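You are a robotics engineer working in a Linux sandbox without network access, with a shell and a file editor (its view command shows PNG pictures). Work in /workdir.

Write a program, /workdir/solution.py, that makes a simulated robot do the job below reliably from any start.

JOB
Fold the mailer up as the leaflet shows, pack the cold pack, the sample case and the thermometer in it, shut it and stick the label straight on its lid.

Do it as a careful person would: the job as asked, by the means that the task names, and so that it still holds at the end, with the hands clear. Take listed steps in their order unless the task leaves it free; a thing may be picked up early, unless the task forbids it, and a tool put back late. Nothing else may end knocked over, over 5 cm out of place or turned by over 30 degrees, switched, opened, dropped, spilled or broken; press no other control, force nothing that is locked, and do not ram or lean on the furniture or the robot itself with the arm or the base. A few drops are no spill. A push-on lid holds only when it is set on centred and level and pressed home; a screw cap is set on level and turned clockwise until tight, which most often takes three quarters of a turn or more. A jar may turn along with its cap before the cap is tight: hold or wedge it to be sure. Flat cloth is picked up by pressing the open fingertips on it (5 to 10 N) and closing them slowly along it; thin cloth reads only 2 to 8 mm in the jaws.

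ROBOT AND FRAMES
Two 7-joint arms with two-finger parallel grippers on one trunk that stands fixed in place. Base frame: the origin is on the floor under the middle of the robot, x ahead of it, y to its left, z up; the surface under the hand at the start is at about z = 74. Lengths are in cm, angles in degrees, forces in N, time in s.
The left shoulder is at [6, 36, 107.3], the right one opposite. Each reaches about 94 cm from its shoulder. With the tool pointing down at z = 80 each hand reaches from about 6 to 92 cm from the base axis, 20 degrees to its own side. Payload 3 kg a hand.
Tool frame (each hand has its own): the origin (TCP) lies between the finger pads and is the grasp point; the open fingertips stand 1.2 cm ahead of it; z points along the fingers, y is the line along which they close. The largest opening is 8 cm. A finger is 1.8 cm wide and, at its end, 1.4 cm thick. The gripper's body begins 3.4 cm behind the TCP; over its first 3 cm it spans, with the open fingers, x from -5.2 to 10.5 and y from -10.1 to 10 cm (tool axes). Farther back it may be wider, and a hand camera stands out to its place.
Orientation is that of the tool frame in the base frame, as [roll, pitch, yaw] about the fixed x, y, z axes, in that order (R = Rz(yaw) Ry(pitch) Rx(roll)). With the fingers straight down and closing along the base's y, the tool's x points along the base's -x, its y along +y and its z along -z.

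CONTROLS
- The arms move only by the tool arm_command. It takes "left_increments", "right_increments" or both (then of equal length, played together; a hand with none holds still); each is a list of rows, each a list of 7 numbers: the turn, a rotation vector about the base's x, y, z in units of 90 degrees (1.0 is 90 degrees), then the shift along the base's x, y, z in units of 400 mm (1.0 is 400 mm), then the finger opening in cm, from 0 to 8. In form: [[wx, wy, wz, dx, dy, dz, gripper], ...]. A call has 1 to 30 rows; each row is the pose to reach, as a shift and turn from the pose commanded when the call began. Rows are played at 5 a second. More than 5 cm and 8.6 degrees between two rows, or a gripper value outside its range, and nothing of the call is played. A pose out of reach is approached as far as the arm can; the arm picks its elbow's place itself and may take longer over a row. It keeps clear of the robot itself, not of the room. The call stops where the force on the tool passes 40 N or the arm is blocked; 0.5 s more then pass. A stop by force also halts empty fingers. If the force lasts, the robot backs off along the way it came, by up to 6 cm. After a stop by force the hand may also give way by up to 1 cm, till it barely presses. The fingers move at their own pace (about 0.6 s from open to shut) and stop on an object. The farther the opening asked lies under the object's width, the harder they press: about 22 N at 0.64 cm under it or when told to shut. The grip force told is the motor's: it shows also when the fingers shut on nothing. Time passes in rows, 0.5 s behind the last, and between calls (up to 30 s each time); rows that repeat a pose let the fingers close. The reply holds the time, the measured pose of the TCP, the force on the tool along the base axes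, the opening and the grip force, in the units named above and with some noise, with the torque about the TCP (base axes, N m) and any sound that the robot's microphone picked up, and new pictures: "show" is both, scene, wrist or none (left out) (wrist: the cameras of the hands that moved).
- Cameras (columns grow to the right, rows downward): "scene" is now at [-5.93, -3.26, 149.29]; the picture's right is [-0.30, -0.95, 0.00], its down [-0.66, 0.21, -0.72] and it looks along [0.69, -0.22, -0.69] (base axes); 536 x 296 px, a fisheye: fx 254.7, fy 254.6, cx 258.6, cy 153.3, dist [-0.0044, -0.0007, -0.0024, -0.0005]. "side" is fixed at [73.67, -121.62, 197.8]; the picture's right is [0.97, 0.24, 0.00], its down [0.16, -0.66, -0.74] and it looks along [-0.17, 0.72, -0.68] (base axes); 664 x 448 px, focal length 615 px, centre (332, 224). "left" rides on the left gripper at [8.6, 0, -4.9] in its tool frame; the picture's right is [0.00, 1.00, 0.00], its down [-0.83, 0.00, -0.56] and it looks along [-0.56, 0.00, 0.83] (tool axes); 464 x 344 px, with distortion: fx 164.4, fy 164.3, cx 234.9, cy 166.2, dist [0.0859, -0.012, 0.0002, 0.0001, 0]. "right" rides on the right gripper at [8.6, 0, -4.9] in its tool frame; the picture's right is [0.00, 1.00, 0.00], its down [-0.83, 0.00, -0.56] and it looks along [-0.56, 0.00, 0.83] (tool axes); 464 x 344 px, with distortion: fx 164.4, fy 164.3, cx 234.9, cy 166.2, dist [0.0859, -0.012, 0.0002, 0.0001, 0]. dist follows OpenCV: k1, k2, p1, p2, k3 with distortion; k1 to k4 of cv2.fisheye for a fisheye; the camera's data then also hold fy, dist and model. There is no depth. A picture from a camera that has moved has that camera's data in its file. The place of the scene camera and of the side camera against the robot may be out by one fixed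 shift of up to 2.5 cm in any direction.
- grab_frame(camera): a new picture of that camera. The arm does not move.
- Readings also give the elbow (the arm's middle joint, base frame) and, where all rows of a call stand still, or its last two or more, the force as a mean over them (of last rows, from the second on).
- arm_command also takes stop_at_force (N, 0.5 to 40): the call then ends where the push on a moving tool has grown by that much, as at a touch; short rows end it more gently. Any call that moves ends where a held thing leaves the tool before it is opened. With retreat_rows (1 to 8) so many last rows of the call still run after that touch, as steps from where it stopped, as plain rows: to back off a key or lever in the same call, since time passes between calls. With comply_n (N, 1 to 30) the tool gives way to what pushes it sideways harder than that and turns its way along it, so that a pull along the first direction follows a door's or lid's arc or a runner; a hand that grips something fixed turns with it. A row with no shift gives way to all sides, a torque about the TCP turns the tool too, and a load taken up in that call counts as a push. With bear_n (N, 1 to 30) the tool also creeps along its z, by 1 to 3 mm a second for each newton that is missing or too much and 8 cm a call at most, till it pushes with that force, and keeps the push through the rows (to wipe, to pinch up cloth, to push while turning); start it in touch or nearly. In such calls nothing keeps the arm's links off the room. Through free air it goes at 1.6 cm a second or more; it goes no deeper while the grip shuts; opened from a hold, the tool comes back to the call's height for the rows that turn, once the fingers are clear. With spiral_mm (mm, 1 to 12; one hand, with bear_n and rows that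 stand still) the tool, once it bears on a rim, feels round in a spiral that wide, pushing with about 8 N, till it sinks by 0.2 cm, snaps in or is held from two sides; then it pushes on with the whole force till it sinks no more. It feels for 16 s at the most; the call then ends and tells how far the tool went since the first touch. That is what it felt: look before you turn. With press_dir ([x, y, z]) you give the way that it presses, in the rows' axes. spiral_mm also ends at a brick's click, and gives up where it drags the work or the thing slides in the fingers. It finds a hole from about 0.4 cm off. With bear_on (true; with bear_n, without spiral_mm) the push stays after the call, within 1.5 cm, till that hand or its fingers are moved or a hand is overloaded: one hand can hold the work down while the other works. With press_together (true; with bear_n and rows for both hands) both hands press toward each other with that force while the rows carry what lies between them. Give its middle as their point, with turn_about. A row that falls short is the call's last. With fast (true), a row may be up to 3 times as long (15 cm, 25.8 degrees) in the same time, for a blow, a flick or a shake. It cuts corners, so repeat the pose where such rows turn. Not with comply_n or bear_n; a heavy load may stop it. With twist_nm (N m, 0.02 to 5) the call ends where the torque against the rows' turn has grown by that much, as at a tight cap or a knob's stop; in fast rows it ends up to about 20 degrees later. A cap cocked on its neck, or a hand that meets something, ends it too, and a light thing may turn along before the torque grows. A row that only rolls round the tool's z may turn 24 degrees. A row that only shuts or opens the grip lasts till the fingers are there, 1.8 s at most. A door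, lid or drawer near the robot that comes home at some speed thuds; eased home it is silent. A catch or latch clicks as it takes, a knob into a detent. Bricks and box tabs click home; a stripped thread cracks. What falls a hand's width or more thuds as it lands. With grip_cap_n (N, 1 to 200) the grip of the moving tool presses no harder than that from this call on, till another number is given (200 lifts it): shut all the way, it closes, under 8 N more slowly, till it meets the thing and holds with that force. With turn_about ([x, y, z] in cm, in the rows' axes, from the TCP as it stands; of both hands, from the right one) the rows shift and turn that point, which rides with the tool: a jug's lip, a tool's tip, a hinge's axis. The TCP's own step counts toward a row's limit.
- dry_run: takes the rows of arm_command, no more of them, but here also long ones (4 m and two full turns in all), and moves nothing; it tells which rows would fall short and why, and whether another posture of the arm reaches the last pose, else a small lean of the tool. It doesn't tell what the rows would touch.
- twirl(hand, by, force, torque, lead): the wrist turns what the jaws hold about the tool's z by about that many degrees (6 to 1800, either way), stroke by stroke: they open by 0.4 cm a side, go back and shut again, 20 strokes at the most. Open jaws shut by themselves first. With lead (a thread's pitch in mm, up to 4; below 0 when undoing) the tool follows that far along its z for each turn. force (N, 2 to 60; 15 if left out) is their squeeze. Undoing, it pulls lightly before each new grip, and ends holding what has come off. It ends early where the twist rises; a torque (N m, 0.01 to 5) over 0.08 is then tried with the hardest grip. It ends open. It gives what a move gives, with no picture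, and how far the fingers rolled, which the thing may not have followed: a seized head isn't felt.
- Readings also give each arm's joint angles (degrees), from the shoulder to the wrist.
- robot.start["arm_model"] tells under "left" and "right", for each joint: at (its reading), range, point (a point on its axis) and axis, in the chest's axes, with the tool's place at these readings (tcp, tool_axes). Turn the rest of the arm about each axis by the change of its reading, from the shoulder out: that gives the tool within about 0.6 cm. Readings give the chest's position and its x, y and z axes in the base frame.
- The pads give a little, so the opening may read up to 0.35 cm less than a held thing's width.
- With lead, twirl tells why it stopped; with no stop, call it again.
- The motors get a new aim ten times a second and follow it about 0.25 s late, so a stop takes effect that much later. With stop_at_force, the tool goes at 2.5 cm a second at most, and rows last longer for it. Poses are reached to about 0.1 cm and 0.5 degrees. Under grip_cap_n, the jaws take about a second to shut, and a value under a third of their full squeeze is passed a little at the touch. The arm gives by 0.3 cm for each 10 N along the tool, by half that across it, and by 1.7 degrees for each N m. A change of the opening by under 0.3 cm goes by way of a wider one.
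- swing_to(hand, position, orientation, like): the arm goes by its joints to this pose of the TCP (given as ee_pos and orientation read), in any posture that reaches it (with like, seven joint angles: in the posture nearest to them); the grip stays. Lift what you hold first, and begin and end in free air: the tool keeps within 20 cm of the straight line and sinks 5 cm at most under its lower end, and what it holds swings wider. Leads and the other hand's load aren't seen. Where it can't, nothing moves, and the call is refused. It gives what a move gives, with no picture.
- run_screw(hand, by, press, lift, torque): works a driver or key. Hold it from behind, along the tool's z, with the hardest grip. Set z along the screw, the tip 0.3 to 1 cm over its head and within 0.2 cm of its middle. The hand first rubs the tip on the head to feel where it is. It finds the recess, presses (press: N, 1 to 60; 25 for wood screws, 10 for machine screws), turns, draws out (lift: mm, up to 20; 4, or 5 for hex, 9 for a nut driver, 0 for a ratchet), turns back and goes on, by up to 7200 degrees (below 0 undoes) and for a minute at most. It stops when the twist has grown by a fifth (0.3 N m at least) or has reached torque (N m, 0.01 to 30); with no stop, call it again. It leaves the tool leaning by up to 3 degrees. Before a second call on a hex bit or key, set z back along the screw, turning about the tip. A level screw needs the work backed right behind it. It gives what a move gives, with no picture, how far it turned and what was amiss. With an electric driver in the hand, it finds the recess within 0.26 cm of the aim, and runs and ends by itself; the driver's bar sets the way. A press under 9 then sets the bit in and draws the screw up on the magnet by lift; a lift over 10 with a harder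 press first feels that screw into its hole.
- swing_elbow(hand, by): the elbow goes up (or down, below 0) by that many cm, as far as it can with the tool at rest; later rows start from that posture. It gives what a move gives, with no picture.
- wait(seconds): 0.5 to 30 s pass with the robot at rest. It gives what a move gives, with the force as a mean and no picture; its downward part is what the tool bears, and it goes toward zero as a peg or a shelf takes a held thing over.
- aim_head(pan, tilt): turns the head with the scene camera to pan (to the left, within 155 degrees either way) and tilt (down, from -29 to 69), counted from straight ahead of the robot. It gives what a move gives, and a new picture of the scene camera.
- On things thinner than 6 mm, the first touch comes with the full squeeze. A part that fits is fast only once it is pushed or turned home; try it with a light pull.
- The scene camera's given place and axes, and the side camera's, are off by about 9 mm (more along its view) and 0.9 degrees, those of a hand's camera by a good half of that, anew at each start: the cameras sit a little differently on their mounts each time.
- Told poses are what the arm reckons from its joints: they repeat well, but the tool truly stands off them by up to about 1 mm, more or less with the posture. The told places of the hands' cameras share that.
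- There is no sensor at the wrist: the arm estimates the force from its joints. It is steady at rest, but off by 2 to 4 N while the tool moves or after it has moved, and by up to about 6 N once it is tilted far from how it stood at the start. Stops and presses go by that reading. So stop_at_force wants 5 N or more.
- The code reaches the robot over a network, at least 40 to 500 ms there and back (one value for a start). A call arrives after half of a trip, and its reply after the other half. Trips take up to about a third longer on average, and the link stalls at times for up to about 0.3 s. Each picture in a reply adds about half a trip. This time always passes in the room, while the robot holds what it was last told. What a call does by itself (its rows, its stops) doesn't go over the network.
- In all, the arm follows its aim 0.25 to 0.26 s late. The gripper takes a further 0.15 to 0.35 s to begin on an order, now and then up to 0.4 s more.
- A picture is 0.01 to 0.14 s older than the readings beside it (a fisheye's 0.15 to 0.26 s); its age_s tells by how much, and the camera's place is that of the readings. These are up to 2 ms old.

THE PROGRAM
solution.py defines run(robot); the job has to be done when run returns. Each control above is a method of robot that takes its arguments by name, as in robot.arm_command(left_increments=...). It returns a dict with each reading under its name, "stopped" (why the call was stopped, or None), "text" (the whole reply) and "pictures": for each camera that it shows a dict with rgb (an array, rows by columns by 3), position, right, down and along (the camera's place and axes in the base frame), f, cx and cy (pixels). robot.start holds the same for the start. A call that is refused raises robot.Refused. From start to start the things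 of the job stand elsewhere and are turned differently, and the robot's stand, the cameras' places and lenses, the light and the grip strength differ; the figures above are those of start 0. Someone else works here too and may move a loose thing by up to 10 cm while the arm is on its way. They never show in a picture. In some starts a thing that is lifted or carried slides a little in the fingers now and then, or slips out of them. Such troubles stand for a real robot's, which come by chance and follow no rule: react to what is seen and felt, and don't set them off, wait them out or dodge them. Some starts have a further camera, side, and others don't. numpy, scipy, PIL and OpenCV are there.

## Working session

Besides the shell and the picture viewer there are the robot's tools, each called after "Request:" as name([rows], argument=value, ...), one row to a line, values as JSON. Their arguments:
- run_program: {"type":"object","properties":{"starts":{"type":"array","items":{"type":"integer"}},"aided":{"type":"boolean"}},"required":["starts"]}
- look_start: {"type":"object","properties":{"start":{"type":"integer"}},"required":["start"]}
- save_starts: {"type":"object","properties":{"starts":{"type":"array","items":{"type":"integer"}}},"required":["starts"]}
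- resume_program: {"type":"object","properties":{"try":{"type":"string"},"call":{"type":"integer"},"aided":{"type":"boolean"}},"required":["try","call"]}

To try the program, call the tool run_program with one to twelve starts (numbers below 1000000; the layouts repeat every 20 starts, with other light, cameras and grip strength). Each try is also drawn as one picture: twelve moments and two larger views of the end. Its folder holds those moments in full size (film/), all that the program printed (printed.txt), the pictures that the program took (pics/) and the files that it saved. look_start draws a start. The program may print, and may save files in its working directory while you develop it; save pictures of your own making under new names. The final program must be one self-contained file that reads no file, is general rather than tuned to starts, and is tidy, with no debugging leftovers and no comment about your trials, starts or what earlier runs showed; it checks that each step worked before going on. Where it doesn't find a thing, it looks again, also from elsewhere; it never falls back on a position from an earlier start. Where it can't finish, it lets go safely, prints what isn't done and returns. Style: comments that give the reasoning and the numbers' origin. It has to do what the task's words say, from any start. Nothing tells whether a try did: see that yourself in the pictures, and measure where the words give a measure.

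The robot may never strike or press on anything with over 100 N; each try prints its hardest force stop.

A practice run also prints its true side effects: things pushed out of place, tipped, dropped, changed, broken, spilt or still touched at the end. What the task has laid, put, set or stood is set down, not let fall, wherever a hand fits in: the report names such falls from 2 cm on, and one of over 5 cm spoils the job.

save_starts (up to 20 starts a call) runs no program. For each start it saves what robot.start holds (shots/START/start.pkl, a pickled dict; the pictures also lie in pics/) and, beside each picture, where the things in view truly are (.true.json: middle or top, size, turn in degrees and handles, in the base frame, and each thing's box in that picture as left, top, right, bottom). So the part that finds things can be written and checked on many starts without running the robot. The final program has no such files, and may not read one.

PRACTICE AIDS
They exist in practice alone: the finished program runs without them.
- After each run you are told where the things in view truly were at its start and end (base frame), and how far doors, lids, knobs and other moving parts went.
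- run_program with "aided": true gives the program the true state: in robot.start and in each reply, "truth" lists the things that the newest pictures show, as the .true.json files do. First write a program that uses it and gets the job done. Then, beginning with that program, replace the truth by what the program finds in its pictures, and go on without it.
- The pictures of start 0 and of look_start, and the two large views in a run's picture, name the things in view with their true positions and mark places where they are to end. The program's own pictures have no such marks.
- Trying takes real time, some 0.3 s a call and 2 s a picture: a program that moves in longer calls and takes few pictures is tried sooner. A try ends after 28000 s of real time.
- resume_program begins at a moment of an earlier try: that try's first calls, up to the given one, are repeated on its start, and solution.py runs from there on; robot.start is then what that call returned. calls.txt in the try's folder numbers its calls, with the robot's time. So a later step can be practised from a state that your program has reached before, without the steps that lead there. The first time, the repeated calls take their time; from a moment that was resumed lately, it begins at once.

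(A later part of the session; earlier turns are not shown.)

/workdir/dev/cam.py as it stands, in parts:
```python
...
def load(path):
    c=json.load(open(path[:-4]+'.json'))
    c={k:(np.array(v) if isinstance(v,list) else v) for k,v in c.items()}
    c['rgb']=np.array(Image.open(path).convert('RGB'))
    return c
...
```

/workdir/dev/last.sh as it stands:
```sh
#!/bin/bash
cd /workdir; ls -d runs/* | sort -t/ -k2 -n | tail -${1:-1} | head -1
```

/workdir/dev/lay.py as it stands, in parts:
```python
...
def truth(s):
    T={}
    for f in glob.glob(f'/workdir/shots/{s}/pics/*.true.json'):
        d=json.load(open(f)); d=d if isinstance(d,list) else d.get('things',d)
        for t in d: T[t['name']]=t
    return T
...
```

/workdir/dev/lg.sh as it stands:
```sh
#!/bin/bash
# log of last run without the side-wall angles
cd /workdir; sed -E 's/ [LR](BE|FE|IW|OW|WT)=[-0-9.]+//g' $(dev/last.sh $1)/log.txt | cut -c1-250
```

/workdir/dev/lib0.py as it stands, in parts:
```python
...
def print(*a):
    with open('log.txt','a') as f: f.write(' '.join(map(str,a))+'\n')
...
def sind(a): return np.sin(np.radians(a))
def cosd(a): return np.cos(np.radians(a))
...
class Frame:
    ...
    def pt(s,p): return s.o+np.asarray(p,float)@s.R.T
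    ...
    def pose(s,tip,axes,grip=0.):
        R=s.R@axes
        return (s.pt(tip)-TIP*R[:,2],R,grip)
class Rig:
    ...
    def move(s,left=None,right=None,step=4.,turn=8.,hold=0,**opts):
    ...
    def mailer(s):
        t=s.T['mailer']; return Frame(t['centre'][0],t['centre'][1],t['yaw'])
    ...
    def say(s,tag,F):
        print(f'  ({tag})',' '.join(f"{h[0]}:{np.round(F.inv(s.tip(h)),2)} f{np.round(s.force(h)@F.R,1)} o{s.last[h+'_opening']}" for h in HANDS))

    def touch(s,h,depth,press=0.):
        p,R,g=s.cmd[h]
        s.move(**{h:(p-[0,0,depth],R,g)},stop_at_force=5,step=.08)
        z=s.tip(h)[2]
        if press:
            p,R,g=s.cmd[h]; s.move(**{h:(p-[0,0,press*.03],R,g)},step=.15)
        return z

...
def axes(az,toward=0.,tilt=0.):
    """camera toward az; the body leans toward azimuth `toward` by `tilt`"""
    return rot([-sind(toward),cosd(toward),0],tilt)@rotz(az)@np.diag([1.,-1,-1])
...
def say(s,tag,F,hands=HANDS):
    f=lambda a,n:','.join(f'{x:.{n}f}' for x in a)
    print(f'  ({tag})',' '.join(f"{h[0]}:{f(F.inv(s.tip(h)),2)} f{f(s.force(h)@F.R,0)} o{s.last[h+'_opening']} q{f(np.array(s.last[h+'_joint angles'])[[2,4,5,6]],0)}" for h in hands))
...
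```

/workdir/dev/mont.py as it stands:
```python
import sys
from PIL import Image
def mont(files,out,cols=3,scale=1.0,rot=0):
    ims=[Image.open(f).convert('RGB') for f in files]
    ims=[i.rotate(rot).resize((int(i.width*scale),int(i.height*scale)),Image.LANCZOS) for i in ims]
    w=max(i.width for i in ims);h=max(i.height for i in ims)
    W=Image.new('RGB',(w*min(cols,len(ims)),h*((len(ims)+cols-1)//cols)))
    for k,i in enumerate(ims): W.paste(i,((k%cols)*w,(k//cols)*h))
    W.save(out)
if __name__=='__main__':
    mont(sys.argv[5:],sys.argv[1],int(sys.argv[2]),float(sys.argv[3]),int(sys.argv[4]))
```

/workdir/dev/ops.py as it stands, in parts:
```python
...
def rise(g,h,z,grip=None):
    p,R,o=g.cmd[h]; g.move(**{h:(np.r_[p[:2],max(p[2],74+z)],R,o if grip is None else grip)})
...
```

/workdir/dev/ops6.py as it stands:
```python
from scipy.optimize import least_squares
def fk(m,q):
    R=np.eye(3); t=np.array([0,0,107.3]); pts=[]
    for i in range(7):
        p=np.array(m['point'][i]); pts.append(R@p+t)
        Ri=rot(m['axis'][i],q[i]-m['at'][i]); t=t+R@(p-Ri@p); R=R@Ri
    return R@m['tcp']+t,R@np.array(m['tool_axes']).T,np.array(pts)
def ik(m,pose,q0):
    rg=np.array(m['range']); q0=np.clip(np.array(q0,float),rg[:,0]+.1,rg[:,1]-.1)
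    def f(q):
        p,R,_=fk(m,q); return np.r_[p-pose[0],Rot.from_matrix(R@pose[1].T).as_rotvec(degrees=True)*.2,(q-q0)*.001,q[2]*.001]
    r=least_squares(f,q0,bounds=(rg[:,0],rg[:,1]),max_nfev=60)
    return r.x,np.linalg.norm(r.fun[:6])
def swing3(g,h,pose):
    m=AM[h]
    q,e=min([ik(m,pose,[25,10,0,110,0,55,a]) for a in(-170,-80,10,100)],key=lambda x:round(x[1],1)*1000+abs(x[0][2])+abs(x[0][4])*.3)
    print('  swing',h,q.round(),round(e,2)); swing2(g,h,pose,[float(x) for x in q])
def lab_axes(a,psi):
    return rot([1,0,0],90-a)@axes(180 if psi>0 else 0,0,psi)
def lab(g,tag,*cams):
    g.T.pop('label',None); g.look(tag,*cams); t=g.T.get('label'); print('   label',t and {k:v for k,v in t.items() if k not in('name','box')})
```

View /workdir/pics/m.png

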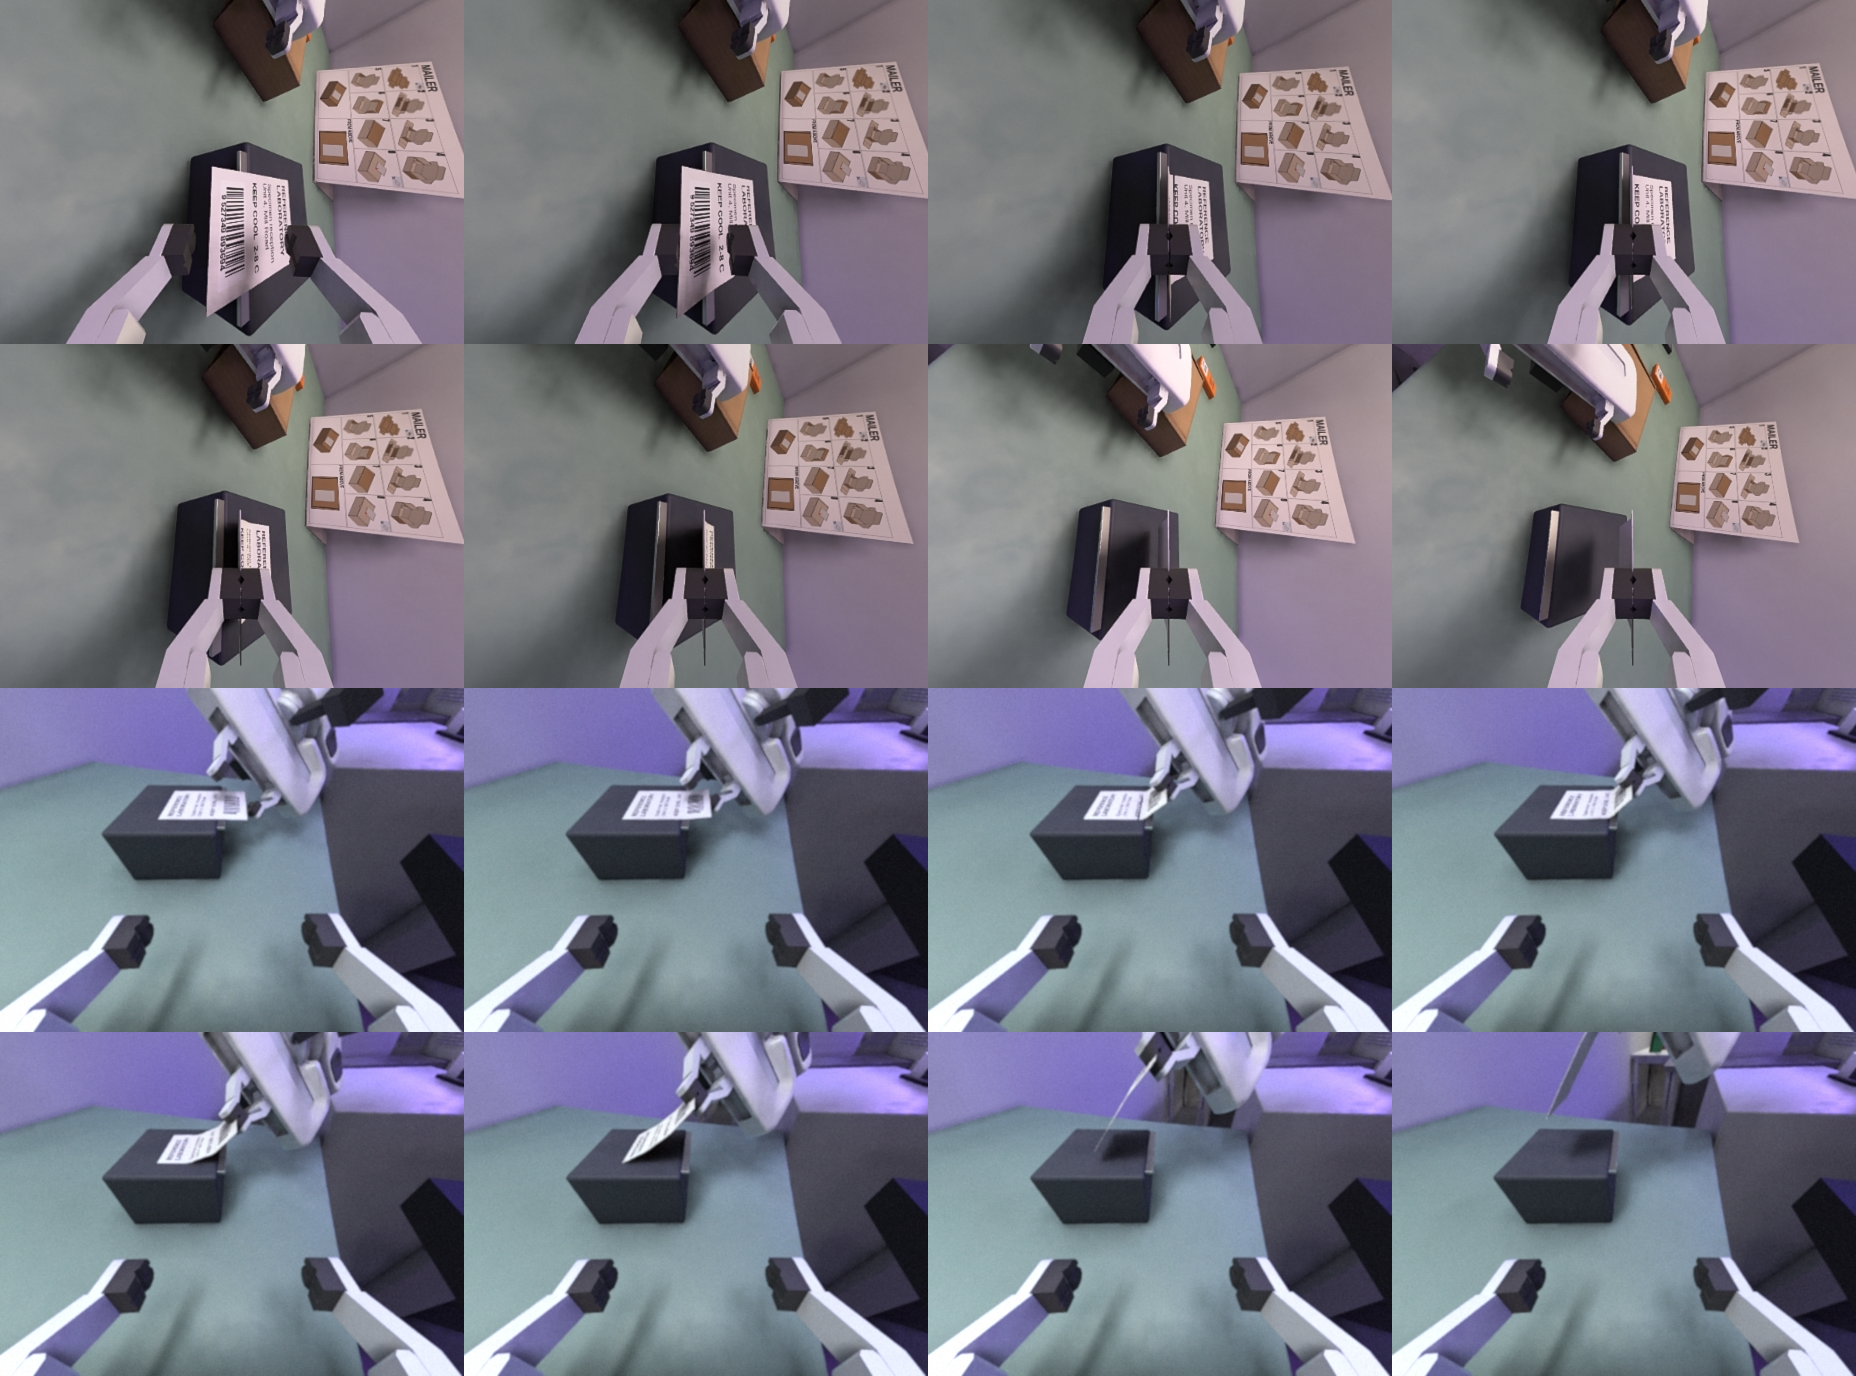

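```bash
cd /workdir/dev; tail -1 ../runs/042_start14/calls.txt; cat > e21.py <<'EOF'
def run(robot):
    g=Rig(robot); lab(g,'start','scene','side'); F=g.mailer()
    rise(g,'left',22); swing3(g,'left',F.pose([-16,0,12],axes(0,180,70),8))
    L=Frame(*F.pt([1.5,0,0])[:2],F.yaw,80.5)
    a,psi=42,45; A=lab_axes(a,psi)
    P=lambda v,z,o=0,a=a:L.pose([0,v,z],lab_axes(a,psi),o)
    g.move(right=P(-1.25,9),step=2); lab(g,'hover','left','side')
    for v,z in((-1.25,6.3),(-2.4,5),(-3.2,3.6),(-3.55,2.5),(-3.6,1.8)):
        g.move(right=P(v,z),step=.3); g.say(z,L,['right']); lab(g,'lay','left')
    d=np.array([sind(a),cosd(a)])
    g.move(right=P(-3.6+.6*d[0],1.8+.6*d[1],1.2),hold=3); g.say('open',L,['right']); lab(g,'open','left')
    for dv in (1,2,4):
        g.move(right=P(-3.6+.6*d[0]-dv,1.8+.6*d[1],1.2),step=.2); g.say(dv,L,['right']); lab(g,'back','left')
    rise(g,'right',14); A=axes(-90)
    g.move(right=L.pose([0,3,5],A,2))
    for v in (3.6,1.2,-1.2,-3.6):
        g.move(right=L.pose([0,v,1],A,2)); g.touch('right',1.6,4); g.say(v,L,['right']); g.move(right=L.pose([0,v,1.5],A,2)); lab(g,'press','left')
    rise(g,'right',18); lab(g,'end','left','right')
EOF
./mk.sh lib0.py am.py ops.py ops2.py ops3.py ops4.py ops5.py ops6.py e21.py
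```

```text
472 558.0 s grab_frame
```

Request:
resume_program(try="042_start14", call=472, aided=true)

```text
start 14: the program ran to its end; ended at 623 s after 50 calls; force stops 0; side effects: none; picture: runs/043_start14/film.png
truly, at the start (base frame, cm): mailer middle [47.9, 1.3, 74.1], turned -91.0 degrees; cold pack middle [53.4, 35.4, 74.9], turned -168.0 degrees; mailer inside top [48.3, 1.3, 74.3], turned -91.0 degrees; sample case middle [60.3, 22.5, 75.0], turned -105.0 degrees; thermometer middle [62.5, 43.3, 74.8], turned 110.0 degrees; label middle [47.3, -37.3, 81.5], turned -74.0 degrees; mailer left inner wall middle [48.4, 21.7, 74.1], turned to 0.0 degrees (shut 90.0, open 0.0); mailer right back ear middle [57.0, -11.8, 74.1], turned to 0.0 degrees (shut 90.0, open 0.0); mailer left wall top middle [48.3, 18.3, 74.1], turned to 0.0 degrees (shut 90.0, open 0.0); mailer right outer wall middle [47.5, -12.2, 74.1], turned to 0.0 degrees (shut 90.0, open 0.0); mailer right wall top middle [47.4, -15.7, 74.1], turned to 0.0 degrees (shut 90.0, open 0.0); mailer right lid wing middle [66.7, -10.7, 74.1], turned to 0.0 degrees (shut 90.0, open 0.0); mailer right inner wall middle [47.4, -19.1, 74.1], turned to 0.0 degrees (shut 90.0, open 0.0); mailer back wall middle [57.4, 1.1, 74.1], turned to -0.0 degrees (shut 90.0, open 0.0); mailer left outer wall middle [48.2, 14.8, 74.1], turned to 0.0 degrees (shut 90.0, open 0.0); mailer lid middle [66.8, 0.8, 74.1], turned to -0.0 degrees (shut 90.0, open 0.0)
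truly, at the end (base frame, cm): cold pack middle [53.4, 35.5, 74.9], turned -168.0 degrees; sample case middle [64.4, 22.6, 75.0], turned -92.0 degrees; thermometer middle [62.5, 43.3, 74.8], turned 110.0 degrees; label middle [48.9, -6.0, 80.4], turned -95.0 degrees; mailer left wall top middle [50.2, 5.4, 80.5], turned to 82.3 degrees (shut 90.0, open 0.0); mailer left outer wall middle [50.2, 5.7, 77.3], turned to 89.6 degrees (shut 90.0, open 0.0); mailer left lid wing middle [50.1, 4.6, 77.9], turned to 90.6 degrees (shut 90.0, open 0.0); mailer left inner wall middle [50.1, 5.0, 77.4], turned to 97.0 degrees (shut 90.0, open 0.0); mailer left front ear middle [46.3, 5.7, 77.5], turned to 89.9 degrees (shut 90.0, open 0.0); mailer lid middle [49.3, -4.6, 80.2], turned to 91.0 degrees (shut 90.0, open 0.0); mailer right wall top middle [48.3, -14.6, 80.5], turned to 80.2 degrees (shut 90.0, open 0.0); mailer tuck flap middle [43.1, -4.0, 77.2], turned to 88.5 degrees (shut 90.0, open 0.0); mailer front wall middle [42.5, -3.9, 77.3], turned to 84.0 degrees (shut 90.0, open 0.0); mailer right lid wing middle [48.3, -13.8, 77.9], turned to 89.4 degrees (shut 90.0, open 0.0); mailer right front ear middle [44.4, -14.2, 77.5], turned to 89.6 degrees (shut 90.0, open 0.0); mailer right inner wall middle [48.3, -14.2, 77.5], turned to 99.0 degrees (shut 90.0, open 0.0)
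truly, parts that move: mailer left inner wall turns from 90 (shut) to 0 (open) degrees: 0 at the start, 0 to 97 on the way, 97 at the end; mailer right back ear turns from 90 (shut) to 0 (open) degrees: 0 at the start, 0 to 0 on the way, 0 at the end; mailer left wall top turns from 90 (shut) to 0 (open) degrees: 0 at the start, 0 to 82.3 on the way, 82.3 at the end; mailer right outer wall turns from 90 (shut) to 0 (open) degrees: 0 at the start, 0 to 89.6 on the way, 89.6 at the end; mailer right wall top turns from 90 (shut) to 0 (open) degrees: 0 at the start, 0 to 80.2 on the way, 80.2 at the end; mailer right lid wing turns from 90 (shut) to 0 (open) degrees: 0 at the start, 0 to 89.4 on the way, 89.4 at the end; mailer right inner wall turns from 90 (shut) to 0 (open) degrees: 0 at the start, 0 to 99 on the way, 99 at the end; mailer back wall turns from 90 (shut) to 0 (open) degrees: -0 at the start, -0 to 91.2 on the way, 91.1 at the end
```

```bash
cd /workdir; dev/lg.sh | sed -E "s/ (FW|BW|[LR]LW)=[-0-9.]+//g; s/'size': \[7.0, 9.5, 0.0\],//"; d=$(dev/last.sh); cat $d/printed.txt | tail -5; python3 dev/mont.py pics/m.png 4 0.8 0 $d/v*_left.png $d/v*_right.png
```

```text
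[start] t=558.0 M [49.1, -4.6, 74.1] -95.0 0 L=90.1 TF=89.2
   label {'centre': [47.6, -37.2, 89.3],  'yaw': -74.0, 'tilt': 48, 'foot_top_z': [85.8, 92.8]}
  swing left [  6.  23.   2. 133.  85.  69.  25.] 0.0
[hover] t=567.2 M [49.1, -4.6, 74.1] -95.0 0 L=90.1 TF=89.2
   label {'centre': [50.3, -6.2, 86.6],  'yaw': -95.0, 'tilt': 49, 'foot_top_z': [83.1, 90.1]}
  (6.3) r:-0.07,-1.24,6.27 f-4,-4,-0 o0.03 q13,158,39,-50
[lay] t=570.4 M [49.1, -4.6, 74.1] -95.0 0 L=90.1 TF=89.2
   label {'centre': [50.5, -6.2, 83.9],  'yaw': -95.0, 'tilt': 46, 'foot_top_z': [80.6, 87.3]}
  (5) r:-0.06,-2.40,4.99 f-5,-2,-1 o0.03 q13,160,41,-53
[lay] t=572.6 M [49.1, -4.6, 74.1] -95.0 0 L=90.1 TF=89.2
   label {'centre': [49.8, -6.1, 83.3],  'yaw': -95.0, 'tilt': 35, 'foot_top_z': [80.6, 86.0]}
  (3.6) r:-0.08,-3.17,3.59 f-5,-1,-0 o0.03 q13,162,43,-54
[lay] t=574.9 M [49.1, -4.6, 74.1] -95.0 0 L=90.1 TF=89.2
   label {'centre': [49.4, -6.1, 82.6],  'yaw': -95.0, 'tilt': 24, 'foot_top_z': [80.6, 84.6]}
  (2.5) r:-0.07,-3.57,2.49 f-4,-2,-1 o0.03 q13,162,45,-56
[lay] t=576.7 M [49.1, -4.6, 74.1] -95.0 0 L=90.1 TF=89.3
   label {'centre': [49.1, -6.1, 82.1],  'yaw': -95.0, 'tilt': 13, 'foot_top_z': [80.6, 83.6]}
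  (1.8) r:-0.08,-3.56,1.87 f-4,-3,-0 o0.03 q13,162,46,-56
[lay] t=578.4 M [49.1, -4.6, 74.1] -95.0 0 L=90.1 TF=89.3
   label {'centre': [49.2, -6.1, 81.7],  'yaw': -95.0, 'tilt': 1, 'foot_top_z': [80.6, 82.9]}
  (open) r:-0.00,-3.14,2.29 f-6,-3,-2 o1.25 q12,162,45,-56
[open] t=580.2 M [49.2, -4.6, 74.1] -95.0 0 L=90.0 TF=89.3
   label {'centre': [49.1, -6.1, 81.8],  'yaw': -95.0, 'tilt': 17, 'foot_top_z': [80.6, 83.1]}
  (1) r:-0.04,-4.13,2.30 f-5,-2,-1 o1.25 q13,163,46,-56
[back] t=582.3 M [49.2, -4.6, 74.1] -95.0 0 L=90.0 TF=89.3
   label {'centre': [48.9, -6.0, 81.5],  'yaw': -95.0, 'tilt': 12, 'foot_top_z': [80.6, 82.4]}
  (2) r:0.02,-5.11,2.30 f-4,-1,-1 o1.25 q-23,164,49,-47
[back] t=585.2 M [49.2, -4.6, 74.1] -95.0 0 L=90.0 TF=89.3
   label {'centre': [48.8, -6.0, 80.5],  'yaw': -95.0, 'tilt': 1, 'foot_top_z': [80.4, 80.6]}
   TEXT ['right hand out of reach, approached as far as the arm can: row 4 (row 4: joint 5 at its end (1 is at the shoulder); short by 0.4 cm and 1.0 degrees)']
   RESYNC right 1.65 None
  (4) r:0.13,-5.57,2.29 f-4,-1,-1 o1.25 q-22,164,49,-47
[back] t=587.8 M [49.2, -4.6, 74.1] -95.0 0 L=90.0 TF=89.3
   label {'centre': [48.8, -6.0, 80.5],  'yaw': -95.0, 'tilt': 1, 'foot_top_z': [80.4, 80.6]}
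  (3.6) r:0.02,3.55,0.16 f0,-2,3 o2.05 q-28,26,31,20
[press] t=599.2 M [49.2, -4.6, 74.1] -95.0 0 L=90.0 TF=89.3
   label {'centre': [48.8, -6.0, 80.5],  'yaw': -95.0, 'tilt': 1, 'foot_top_z': [80.4, 80.6]}
  (1.2) r:-0.06,1.24,0.03 f0,-1,2 o2.05 q-28,25,29,21
[press] t=605.9 M [49.2, -4.6, 74.1] -95.0 0 L=91.0 TF=88.5
   label {'centre': [48.8, -6.0, 80.4],  'yaw': -95.0, 'tilt': 2, 'foot_top_z': [80.2, 80.6]}
  (-1.2) r:-0.02,-1.24,-0.06 f-1,-1,3 o2.01 q-28,25,27,24
[press] t=613.3 M [49.2, -4.6, 74.1] -95.0 0 L=91.0 TF=88.5
   label {'centre': [48.9, -6.0, 80.4],  'yaw': -95.0, 'tilt': 2, 'foot_top_z': [80.2, 80.6]}
  (-3.6) r:-0.02,-3.57,-0.16 f-0,-1,5 o2.01 q-27,24,25,26
[press] t=620.5 M [49.2, -4.6, 74.1] -95.0 0 L=91.0 TF=88.5
   label {'centre': [48.9, -6.0, 80.4],  'yaw': -95.0, 'tilt': 2, 'foot_top_z': [80.2, 80.6]}
[end] t=622.1 M [49.2, -4.6, 74.1] -95.0 0 L=91.0 TF=88.5
   label {'centre': [48.9, -6.0, 80.4],  'yaw': -95.0, 'tilt': 2, 'foot_top_z': [80.2, 80.6]}
```

View /workdir/pics/m.png

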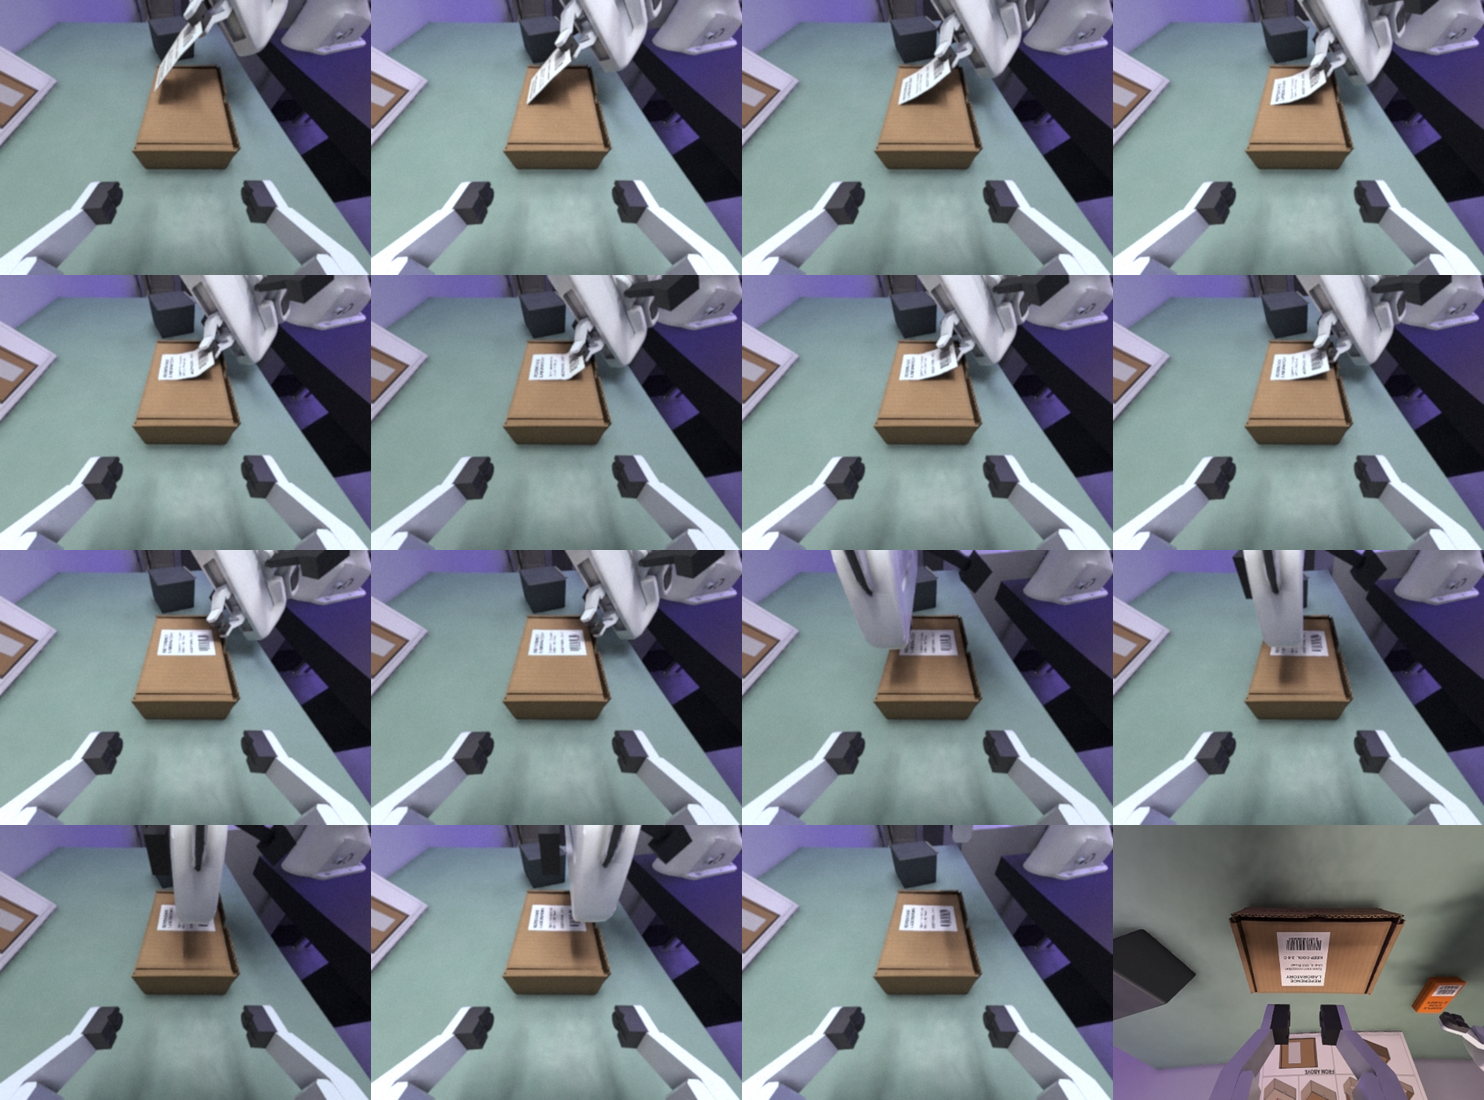

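```bash
cd /workdir
cd dev; cat e10.py e12.py e13.py e15.py; cd ..; grep -vE "^\[(ow|roll|lean|close)\]" runs/035_start14/log.txt | sed -E 's/ L(BE|FE|IW|OW|WT)=[-0-9.]+//g' | cut -c1-170 | head -24; python3 - <<'EOF'
import sys; sys.path.insert(0,'/workdir/dev')
from lay import truth
import pickle
for n in ('mailer','cold pack','sample case','thermometer','label'):
    print(n,{(tuple(truth(s)[n]['size']),truth(s)[n]['centre'][2]) for s in range(20) if n in truth(s)})
for s in range(20):
    d=pickle.load(open(f'/workdir/shots/{s}/start.pkl','rb'))
    print(s,[round(x) for x in d['left_ee_pos']],[round(x) for x in d['right_ee_pos']],d['head pan, tilt'],[round(x) for x in d['pictures']['scene']['position']],'side' in d['pictures'],d['pictures']['left']['rgb'].shape[:2],round(d['pictures']['left']['f']))
print(d.keys(), d['pictures']['left'].keys())
EOF
```

```text
def run(robot):
    g=Rig(robot)
    front_wall(g,g.mailer())
    if ang(g,'front wall')<20: return
    back_wall(g,g.mailer()); F=g.mailer()
    g.swing('left',F.pose([-20,-5,15],axes(225,225,10)))
    ear(g,g.mailer(),'left',-1,80)
    ear(g,g.mailer(),'left',1,66)
    g.look('end','side')
def run(robot):
    g=Rig(robot); g.look('start','left'); tilt_fw(g,g.mailer(),'left',80)
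    outer(g,g.mailer(),'right'); rise(g,'right',16)
    if ang(g,'right outer wall')<20: return
    hand_over(g,g.mailer(),'right',80)
    tilt_fw(g,g.mailer(),'right',90); g.look('tilt','right','side')
    hold_ears(g,g.mailer(),'left',58)
    let_go(g,'right',16); g.say('alone',g.mailer()); g.look('alone','right','side')
    F=g.mailer(); g.swing('right',side_pose(F,'right',40,45,25,4,4.8,dx=3,dz=7))
    roll(g,F,'right')
    rise(g,'left',14); g.look('end','left','side')
def go(g,h,pose,**k):
    for i in range(3):
        g.move(**{h:pose},**k)
        if 'left the tool' not in str(g.last['stopped']): break
def run(robot):
    g=Rig(robot); g.look('start','right'); F=g.mailer(); h='right'
    P=lambda *a,**k:side_pose(F,h,*a,**k)
    for st in [(90,b,l,roll_w(b,l,r),r) for b,l,r in((215,12,5),(225,4,5.5),(238,0,5.7))]:
        go(g,h,P(*st),step=.6,turn=3)
        g.say(st[1],F,[h]); g.look('roll',h,'side')
    g.move(left=ears_pose(F,'left',90,dz=1)); g.move(left=ears_pose(F,'left',90,dz=-.4),step=.2)
    z=F.inv(g.tip(h))[2]
    for w,u in ((2.3,9.3),(0,9.5)):
        go(g,h,F.pose([u,0,z],axes(-90),w),hold=3); g.say(w,F); g.look('close',h,'side')
    for lean in (4,8,12,6,0,-4,0):
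        w=g.last['right_opening']
        go(g,h,F.pose([10.45-w/2,0,z+.1],axes(-90,0,lean),0),turn=1,hold=1); g.say(lean,F); g.look('lean',h,'side')
    p,R,_=g.cmd[h]
    g.move(**{h:(p,R,2.5)},hold=3); g.look('free',h,'side')
def run(robot):
    g=Rig(robot); g.look('start','right'); F=g.mailer()
    rise(g,'right',12); p,R,o=g.cmd['left']; g.move(left=(p-10*R[:,2],R,o)); g.look('free','left','side')
    take_fw(g,g.mailer(),'right'); F=g.mailer()
    slide(g,F,'right',Frame(49,-4,-90)); F=g.mailer()
    g.swing('left',ear_up_pose(F,'left',-1,55,.5,6,8))
    ear_up(g,F,'left',-1); ear_up(g,F,'left',1)
    outer(g,g.mailer(),'left',90)
    if ang(g,'left outer wall')<20: return
    rise(g,'left',16); F=g.mailer(); g.move(left=side_pose(F,'left',40,45,25,4,4.8,dx=3,dz=7))
    roll(g,F,'left')
[start] t=264.6 M [48.6, 6.5, 74.2] -91.0 1 LLW=-0.7 RBE=89.6 RFE=89.6 RIW=99.1 ROW=89.6 RWT=80.2
[free] t=268.0 M [48.6, 6.5, 74.1] -91.0 0 LLW=-0.7 RBE=89.6 RFE=89.6 RIW=99.1 RLW=-1.1 ROW=89.6 RWT=80.2
  (pinch) l:-16.86,-0.03,13.61 f-3,2,-1 o1.09 q46,50,35,-110 r:6.99,-6.43,3.77 f-1,0,1 o0.26 q-2,27,14,-68
[slid] t=279.1 M [49.1, -4.1, 74.2] -90.0 0 BW=88.4 FW=88.8 RBE=89.6 RFE=89.6 RIW=99.1 RLW=-1.1 ROW=89.6 RWT=80.2
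  (ear) l:-10.31,-4.15,3.06 f0,3,-0 o7.99 q3,25,26,8 r:6.89,-6.57,3.76 f-0,-0,3 o0.26 q3,32,10,-84
[peak] t=286.9 M [49.0, -4.1, 74.2] -90.0 0 FW=89.2 RBE=89.6 RFE=89.6 RIW=99.1 ROW=89.6 RWT=80.2
[rest] t=289.9 M [49.0, -4.1, 74.2] -90.0 0 FW=89.3 RBE=89.6 RIW=99.1 ROW=89.6 RWT=80.2
  (ear) l:-10.19,3.90,3.03 f-2,-1,-2 o7.99 q-12,31,-10,24 r:6.97,-6.43,3.76 f-0,2,2 o0.26 q3,32,10,-84
[peak] t=296.5 M [49.3, -4.3, 74.1] -91.0 0 FW=89.3 LLW=-0.7 RIW=99.1 ROW=89.6 RWT=80.2
[rest] t=299.6 M [49.0, -4.1, 74.2] -90.0 0 FW=89.3 LLW=-0.7 RBE=89.6 RIW=99.0 ROW=89.6 RWT=80.2
[pitched] t=304.5 M [49.6, -4.2, 76.4] -90.0 21 BW=88.3 FW=89.8 RBE=89.6 RIW=99.0 RLW=-1.1 ROW=89.6 RWT=80.2
  (under) l:-19.23,-3.83,4.17 f-2,0,0 o7.99 q-11,88,35,-59 r:6.98,-4.19,8.09 f-0,-0,0 o0.26 q-2,24,46,-80
  (down) l:-18.67,-4.46,5.08 f-3,1,-0 o7.99 q-11,88,34,-58 r:7.01,-6.32,3.78 f0,1,5 o0.26 q3,31,10,-83
[down] t=310.4 M [49.2, -4.2, 74.2] -90.0 0 FW=89.3 RBE=89.6 RIW=99.0 ROW=89.6 RWT=80.2
  ((25, 45)) l:-16.75,-4.48,8.08 f-6,0,1 o7.99 q-10,84,33,-50
  ((40, 65)) l:-14.18,-4.53,10.74 f-3,1,-1 o7.99 q-8,80,31,-43
  ((55, 85)) l:-11.40,-4.54,12.35 f-3,1,0 o7.99 q-7,79,30,-38
  ((72, 108)) l:-7.87,-4.58,13.10 f-4,1,-0 o7.99 q-5,78,28,-34
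  ((86, 125)) l:-5.13,-4.56,12.79 f-4,3,0 o7.99 q-3,79,27,-32
[rest] t=321.7 M [49.1, -4.2, 74.2] -90.0 0 BW=88.3 FW=89.4 RBE=89.6 RIW=99.0 ROW=89.6 RWT=80.2
  (65) l:-20.24,-0.03,7.80 f-4,1,-0 o3.99 q-11,71,32,-42 r:6.87,-6.50,3.77 f-0,-0,4 o0.26 q3,30,10,-82
  (90) l:-17.10,0.03,8.38 f-3,1,-1 o3.99 q-8,77,35,-46 r:6.88,-6.49,3.77 f-0,0,3 o0.26 q3,30,10,-82
  (120) l:-12.60,0.02,8.88 f-4,0,-1 o3.96 q-6,78,33,-42 r:6.92,-6.49,3.78 f-1,-0,4 o0.26 q4,31,10,-84
  (145) l:-9.56,0.04,7.82 f-4,1,0 o3.96 q-4,81,31,-41 r:6.95,-6.48,3.77 f1,-0,5 o0.26 q4,31,10,-84
mailer {((20.6, 12.8, 0.3), 74.1)}
cold pack {((5.0, 9.0, 1.8), 74.9)}
sample case {((5.2, 10.0, 2.0), 75.0)}
thermometer {((3.2, 7.0, 1.6), 74.8)}
label {((7.0, 9.5, 0.0), 81.5)}
0 [49, 39, 104] [51, -8, 100] [-17.3, 43.6] [-6, -3, 149] True (344, 464) 164
1 [47, 39, 103] [64, -12, 101] [12.3, 47.4] [-6, 2, 149] True (344, 464) 164
2 [47, 34, 106] [64, -19, 102] [20.8, 56.9] [-8, 3, 147] True (344, 464) 164
3 [46, 28, 103] [65, -17, 107] [15.1, 45.1] [-6, 3, 149] True (344, 464) 164
4 [58, 33, 99] [53, -14, 98] [-13.1, 38.2] [-5, -3, 150] True (344, 464) 164
5 [49, 37, 107] [48, -5, 98] [25.3, 35.6] [-6, 5, 151] True (344, 464) 164
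6 [47, 30, 108] [63, -14, 105] [3.3, 42.0] [-5, 1, 150] True (344, 464) 164
7 [40, 34, 105] [52, -4, 105] [17.3, 59.0] [-8, 3, 147] True (344, 464) 164
8 [42, 35, 101] [62, -15, 106] [13.2, 44.8] [-6, 2, 149] True (344, 464) 164
9 [51, 26, 99] [53, -18, 98] [16.9, 49.2] [-7, 3, 148] True (344, 464) 164
10 [58, 31, 99] [41, -5, 108] [4.8, 40.6] [-5, 1, 150] True (344, 464) 164
11 [40, 43, 104] [63, -4, 105] [8.6, 58.4] [-8, 1, 147] True (344, 464) 164
12 [44, 35, 102] [48, -5, 103] [8.5, 52.9] [-7, 1, 148] True (344, 464) 164
13 [49, 40, 108] [41, -5, 107] [10.8, 45.3] [-6, 2, 149] True (344, 464) 164
14 [49, 33, 102] [56, -12, 105] [-4.0, 50.0] [-6, -1, 148] True (344, 464) 164
15 [59, 37, 101] [52, -14, 107] [22.6, 49.0] [-7, 4, 148] True (344, 464) 164
16 [43, 32, 108] [48, -7, 99] [10.9, 47.0] [-6, 2, 149] True (344, 464) 164
17 [43, 30, 99] [51, -17, 104] [-8.3, 53.6] [-7, -1, 148] True (344, 464) 164
18 [39, 40, 105] [66, -4, 98] [-0.8, 45.7] [-6, 0, 149] True (344, 464) 164
19 [46, 32, 105] [65, -5, 98] [1.0, 44.5] [-6, 0, 149] True (344, 464) 164
dict_keys(['stopped', 'text', 'clock', 'left_ee_pos', 'left_orientation', 'left_contact_force', 'left_torque', 'left_opening', 'left_grip_force', 'left_joint angles', 'left_elbow', 'right_ee_pos', 'right_orientation', 'right_contact_force', 'right_torque', 'right_opening', 'right_grip_force', 'right_joint angles', 'right_elbow', 'chest position', 'chest axes', 'head pan, tilt', 'pictures', 'arm_model']) dict_keys(['position', 'right', 'down', 'along', 'f', 'cx', 'cy', 'fy', 'dist', 'model', 'age_s', 'rgb'])
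```

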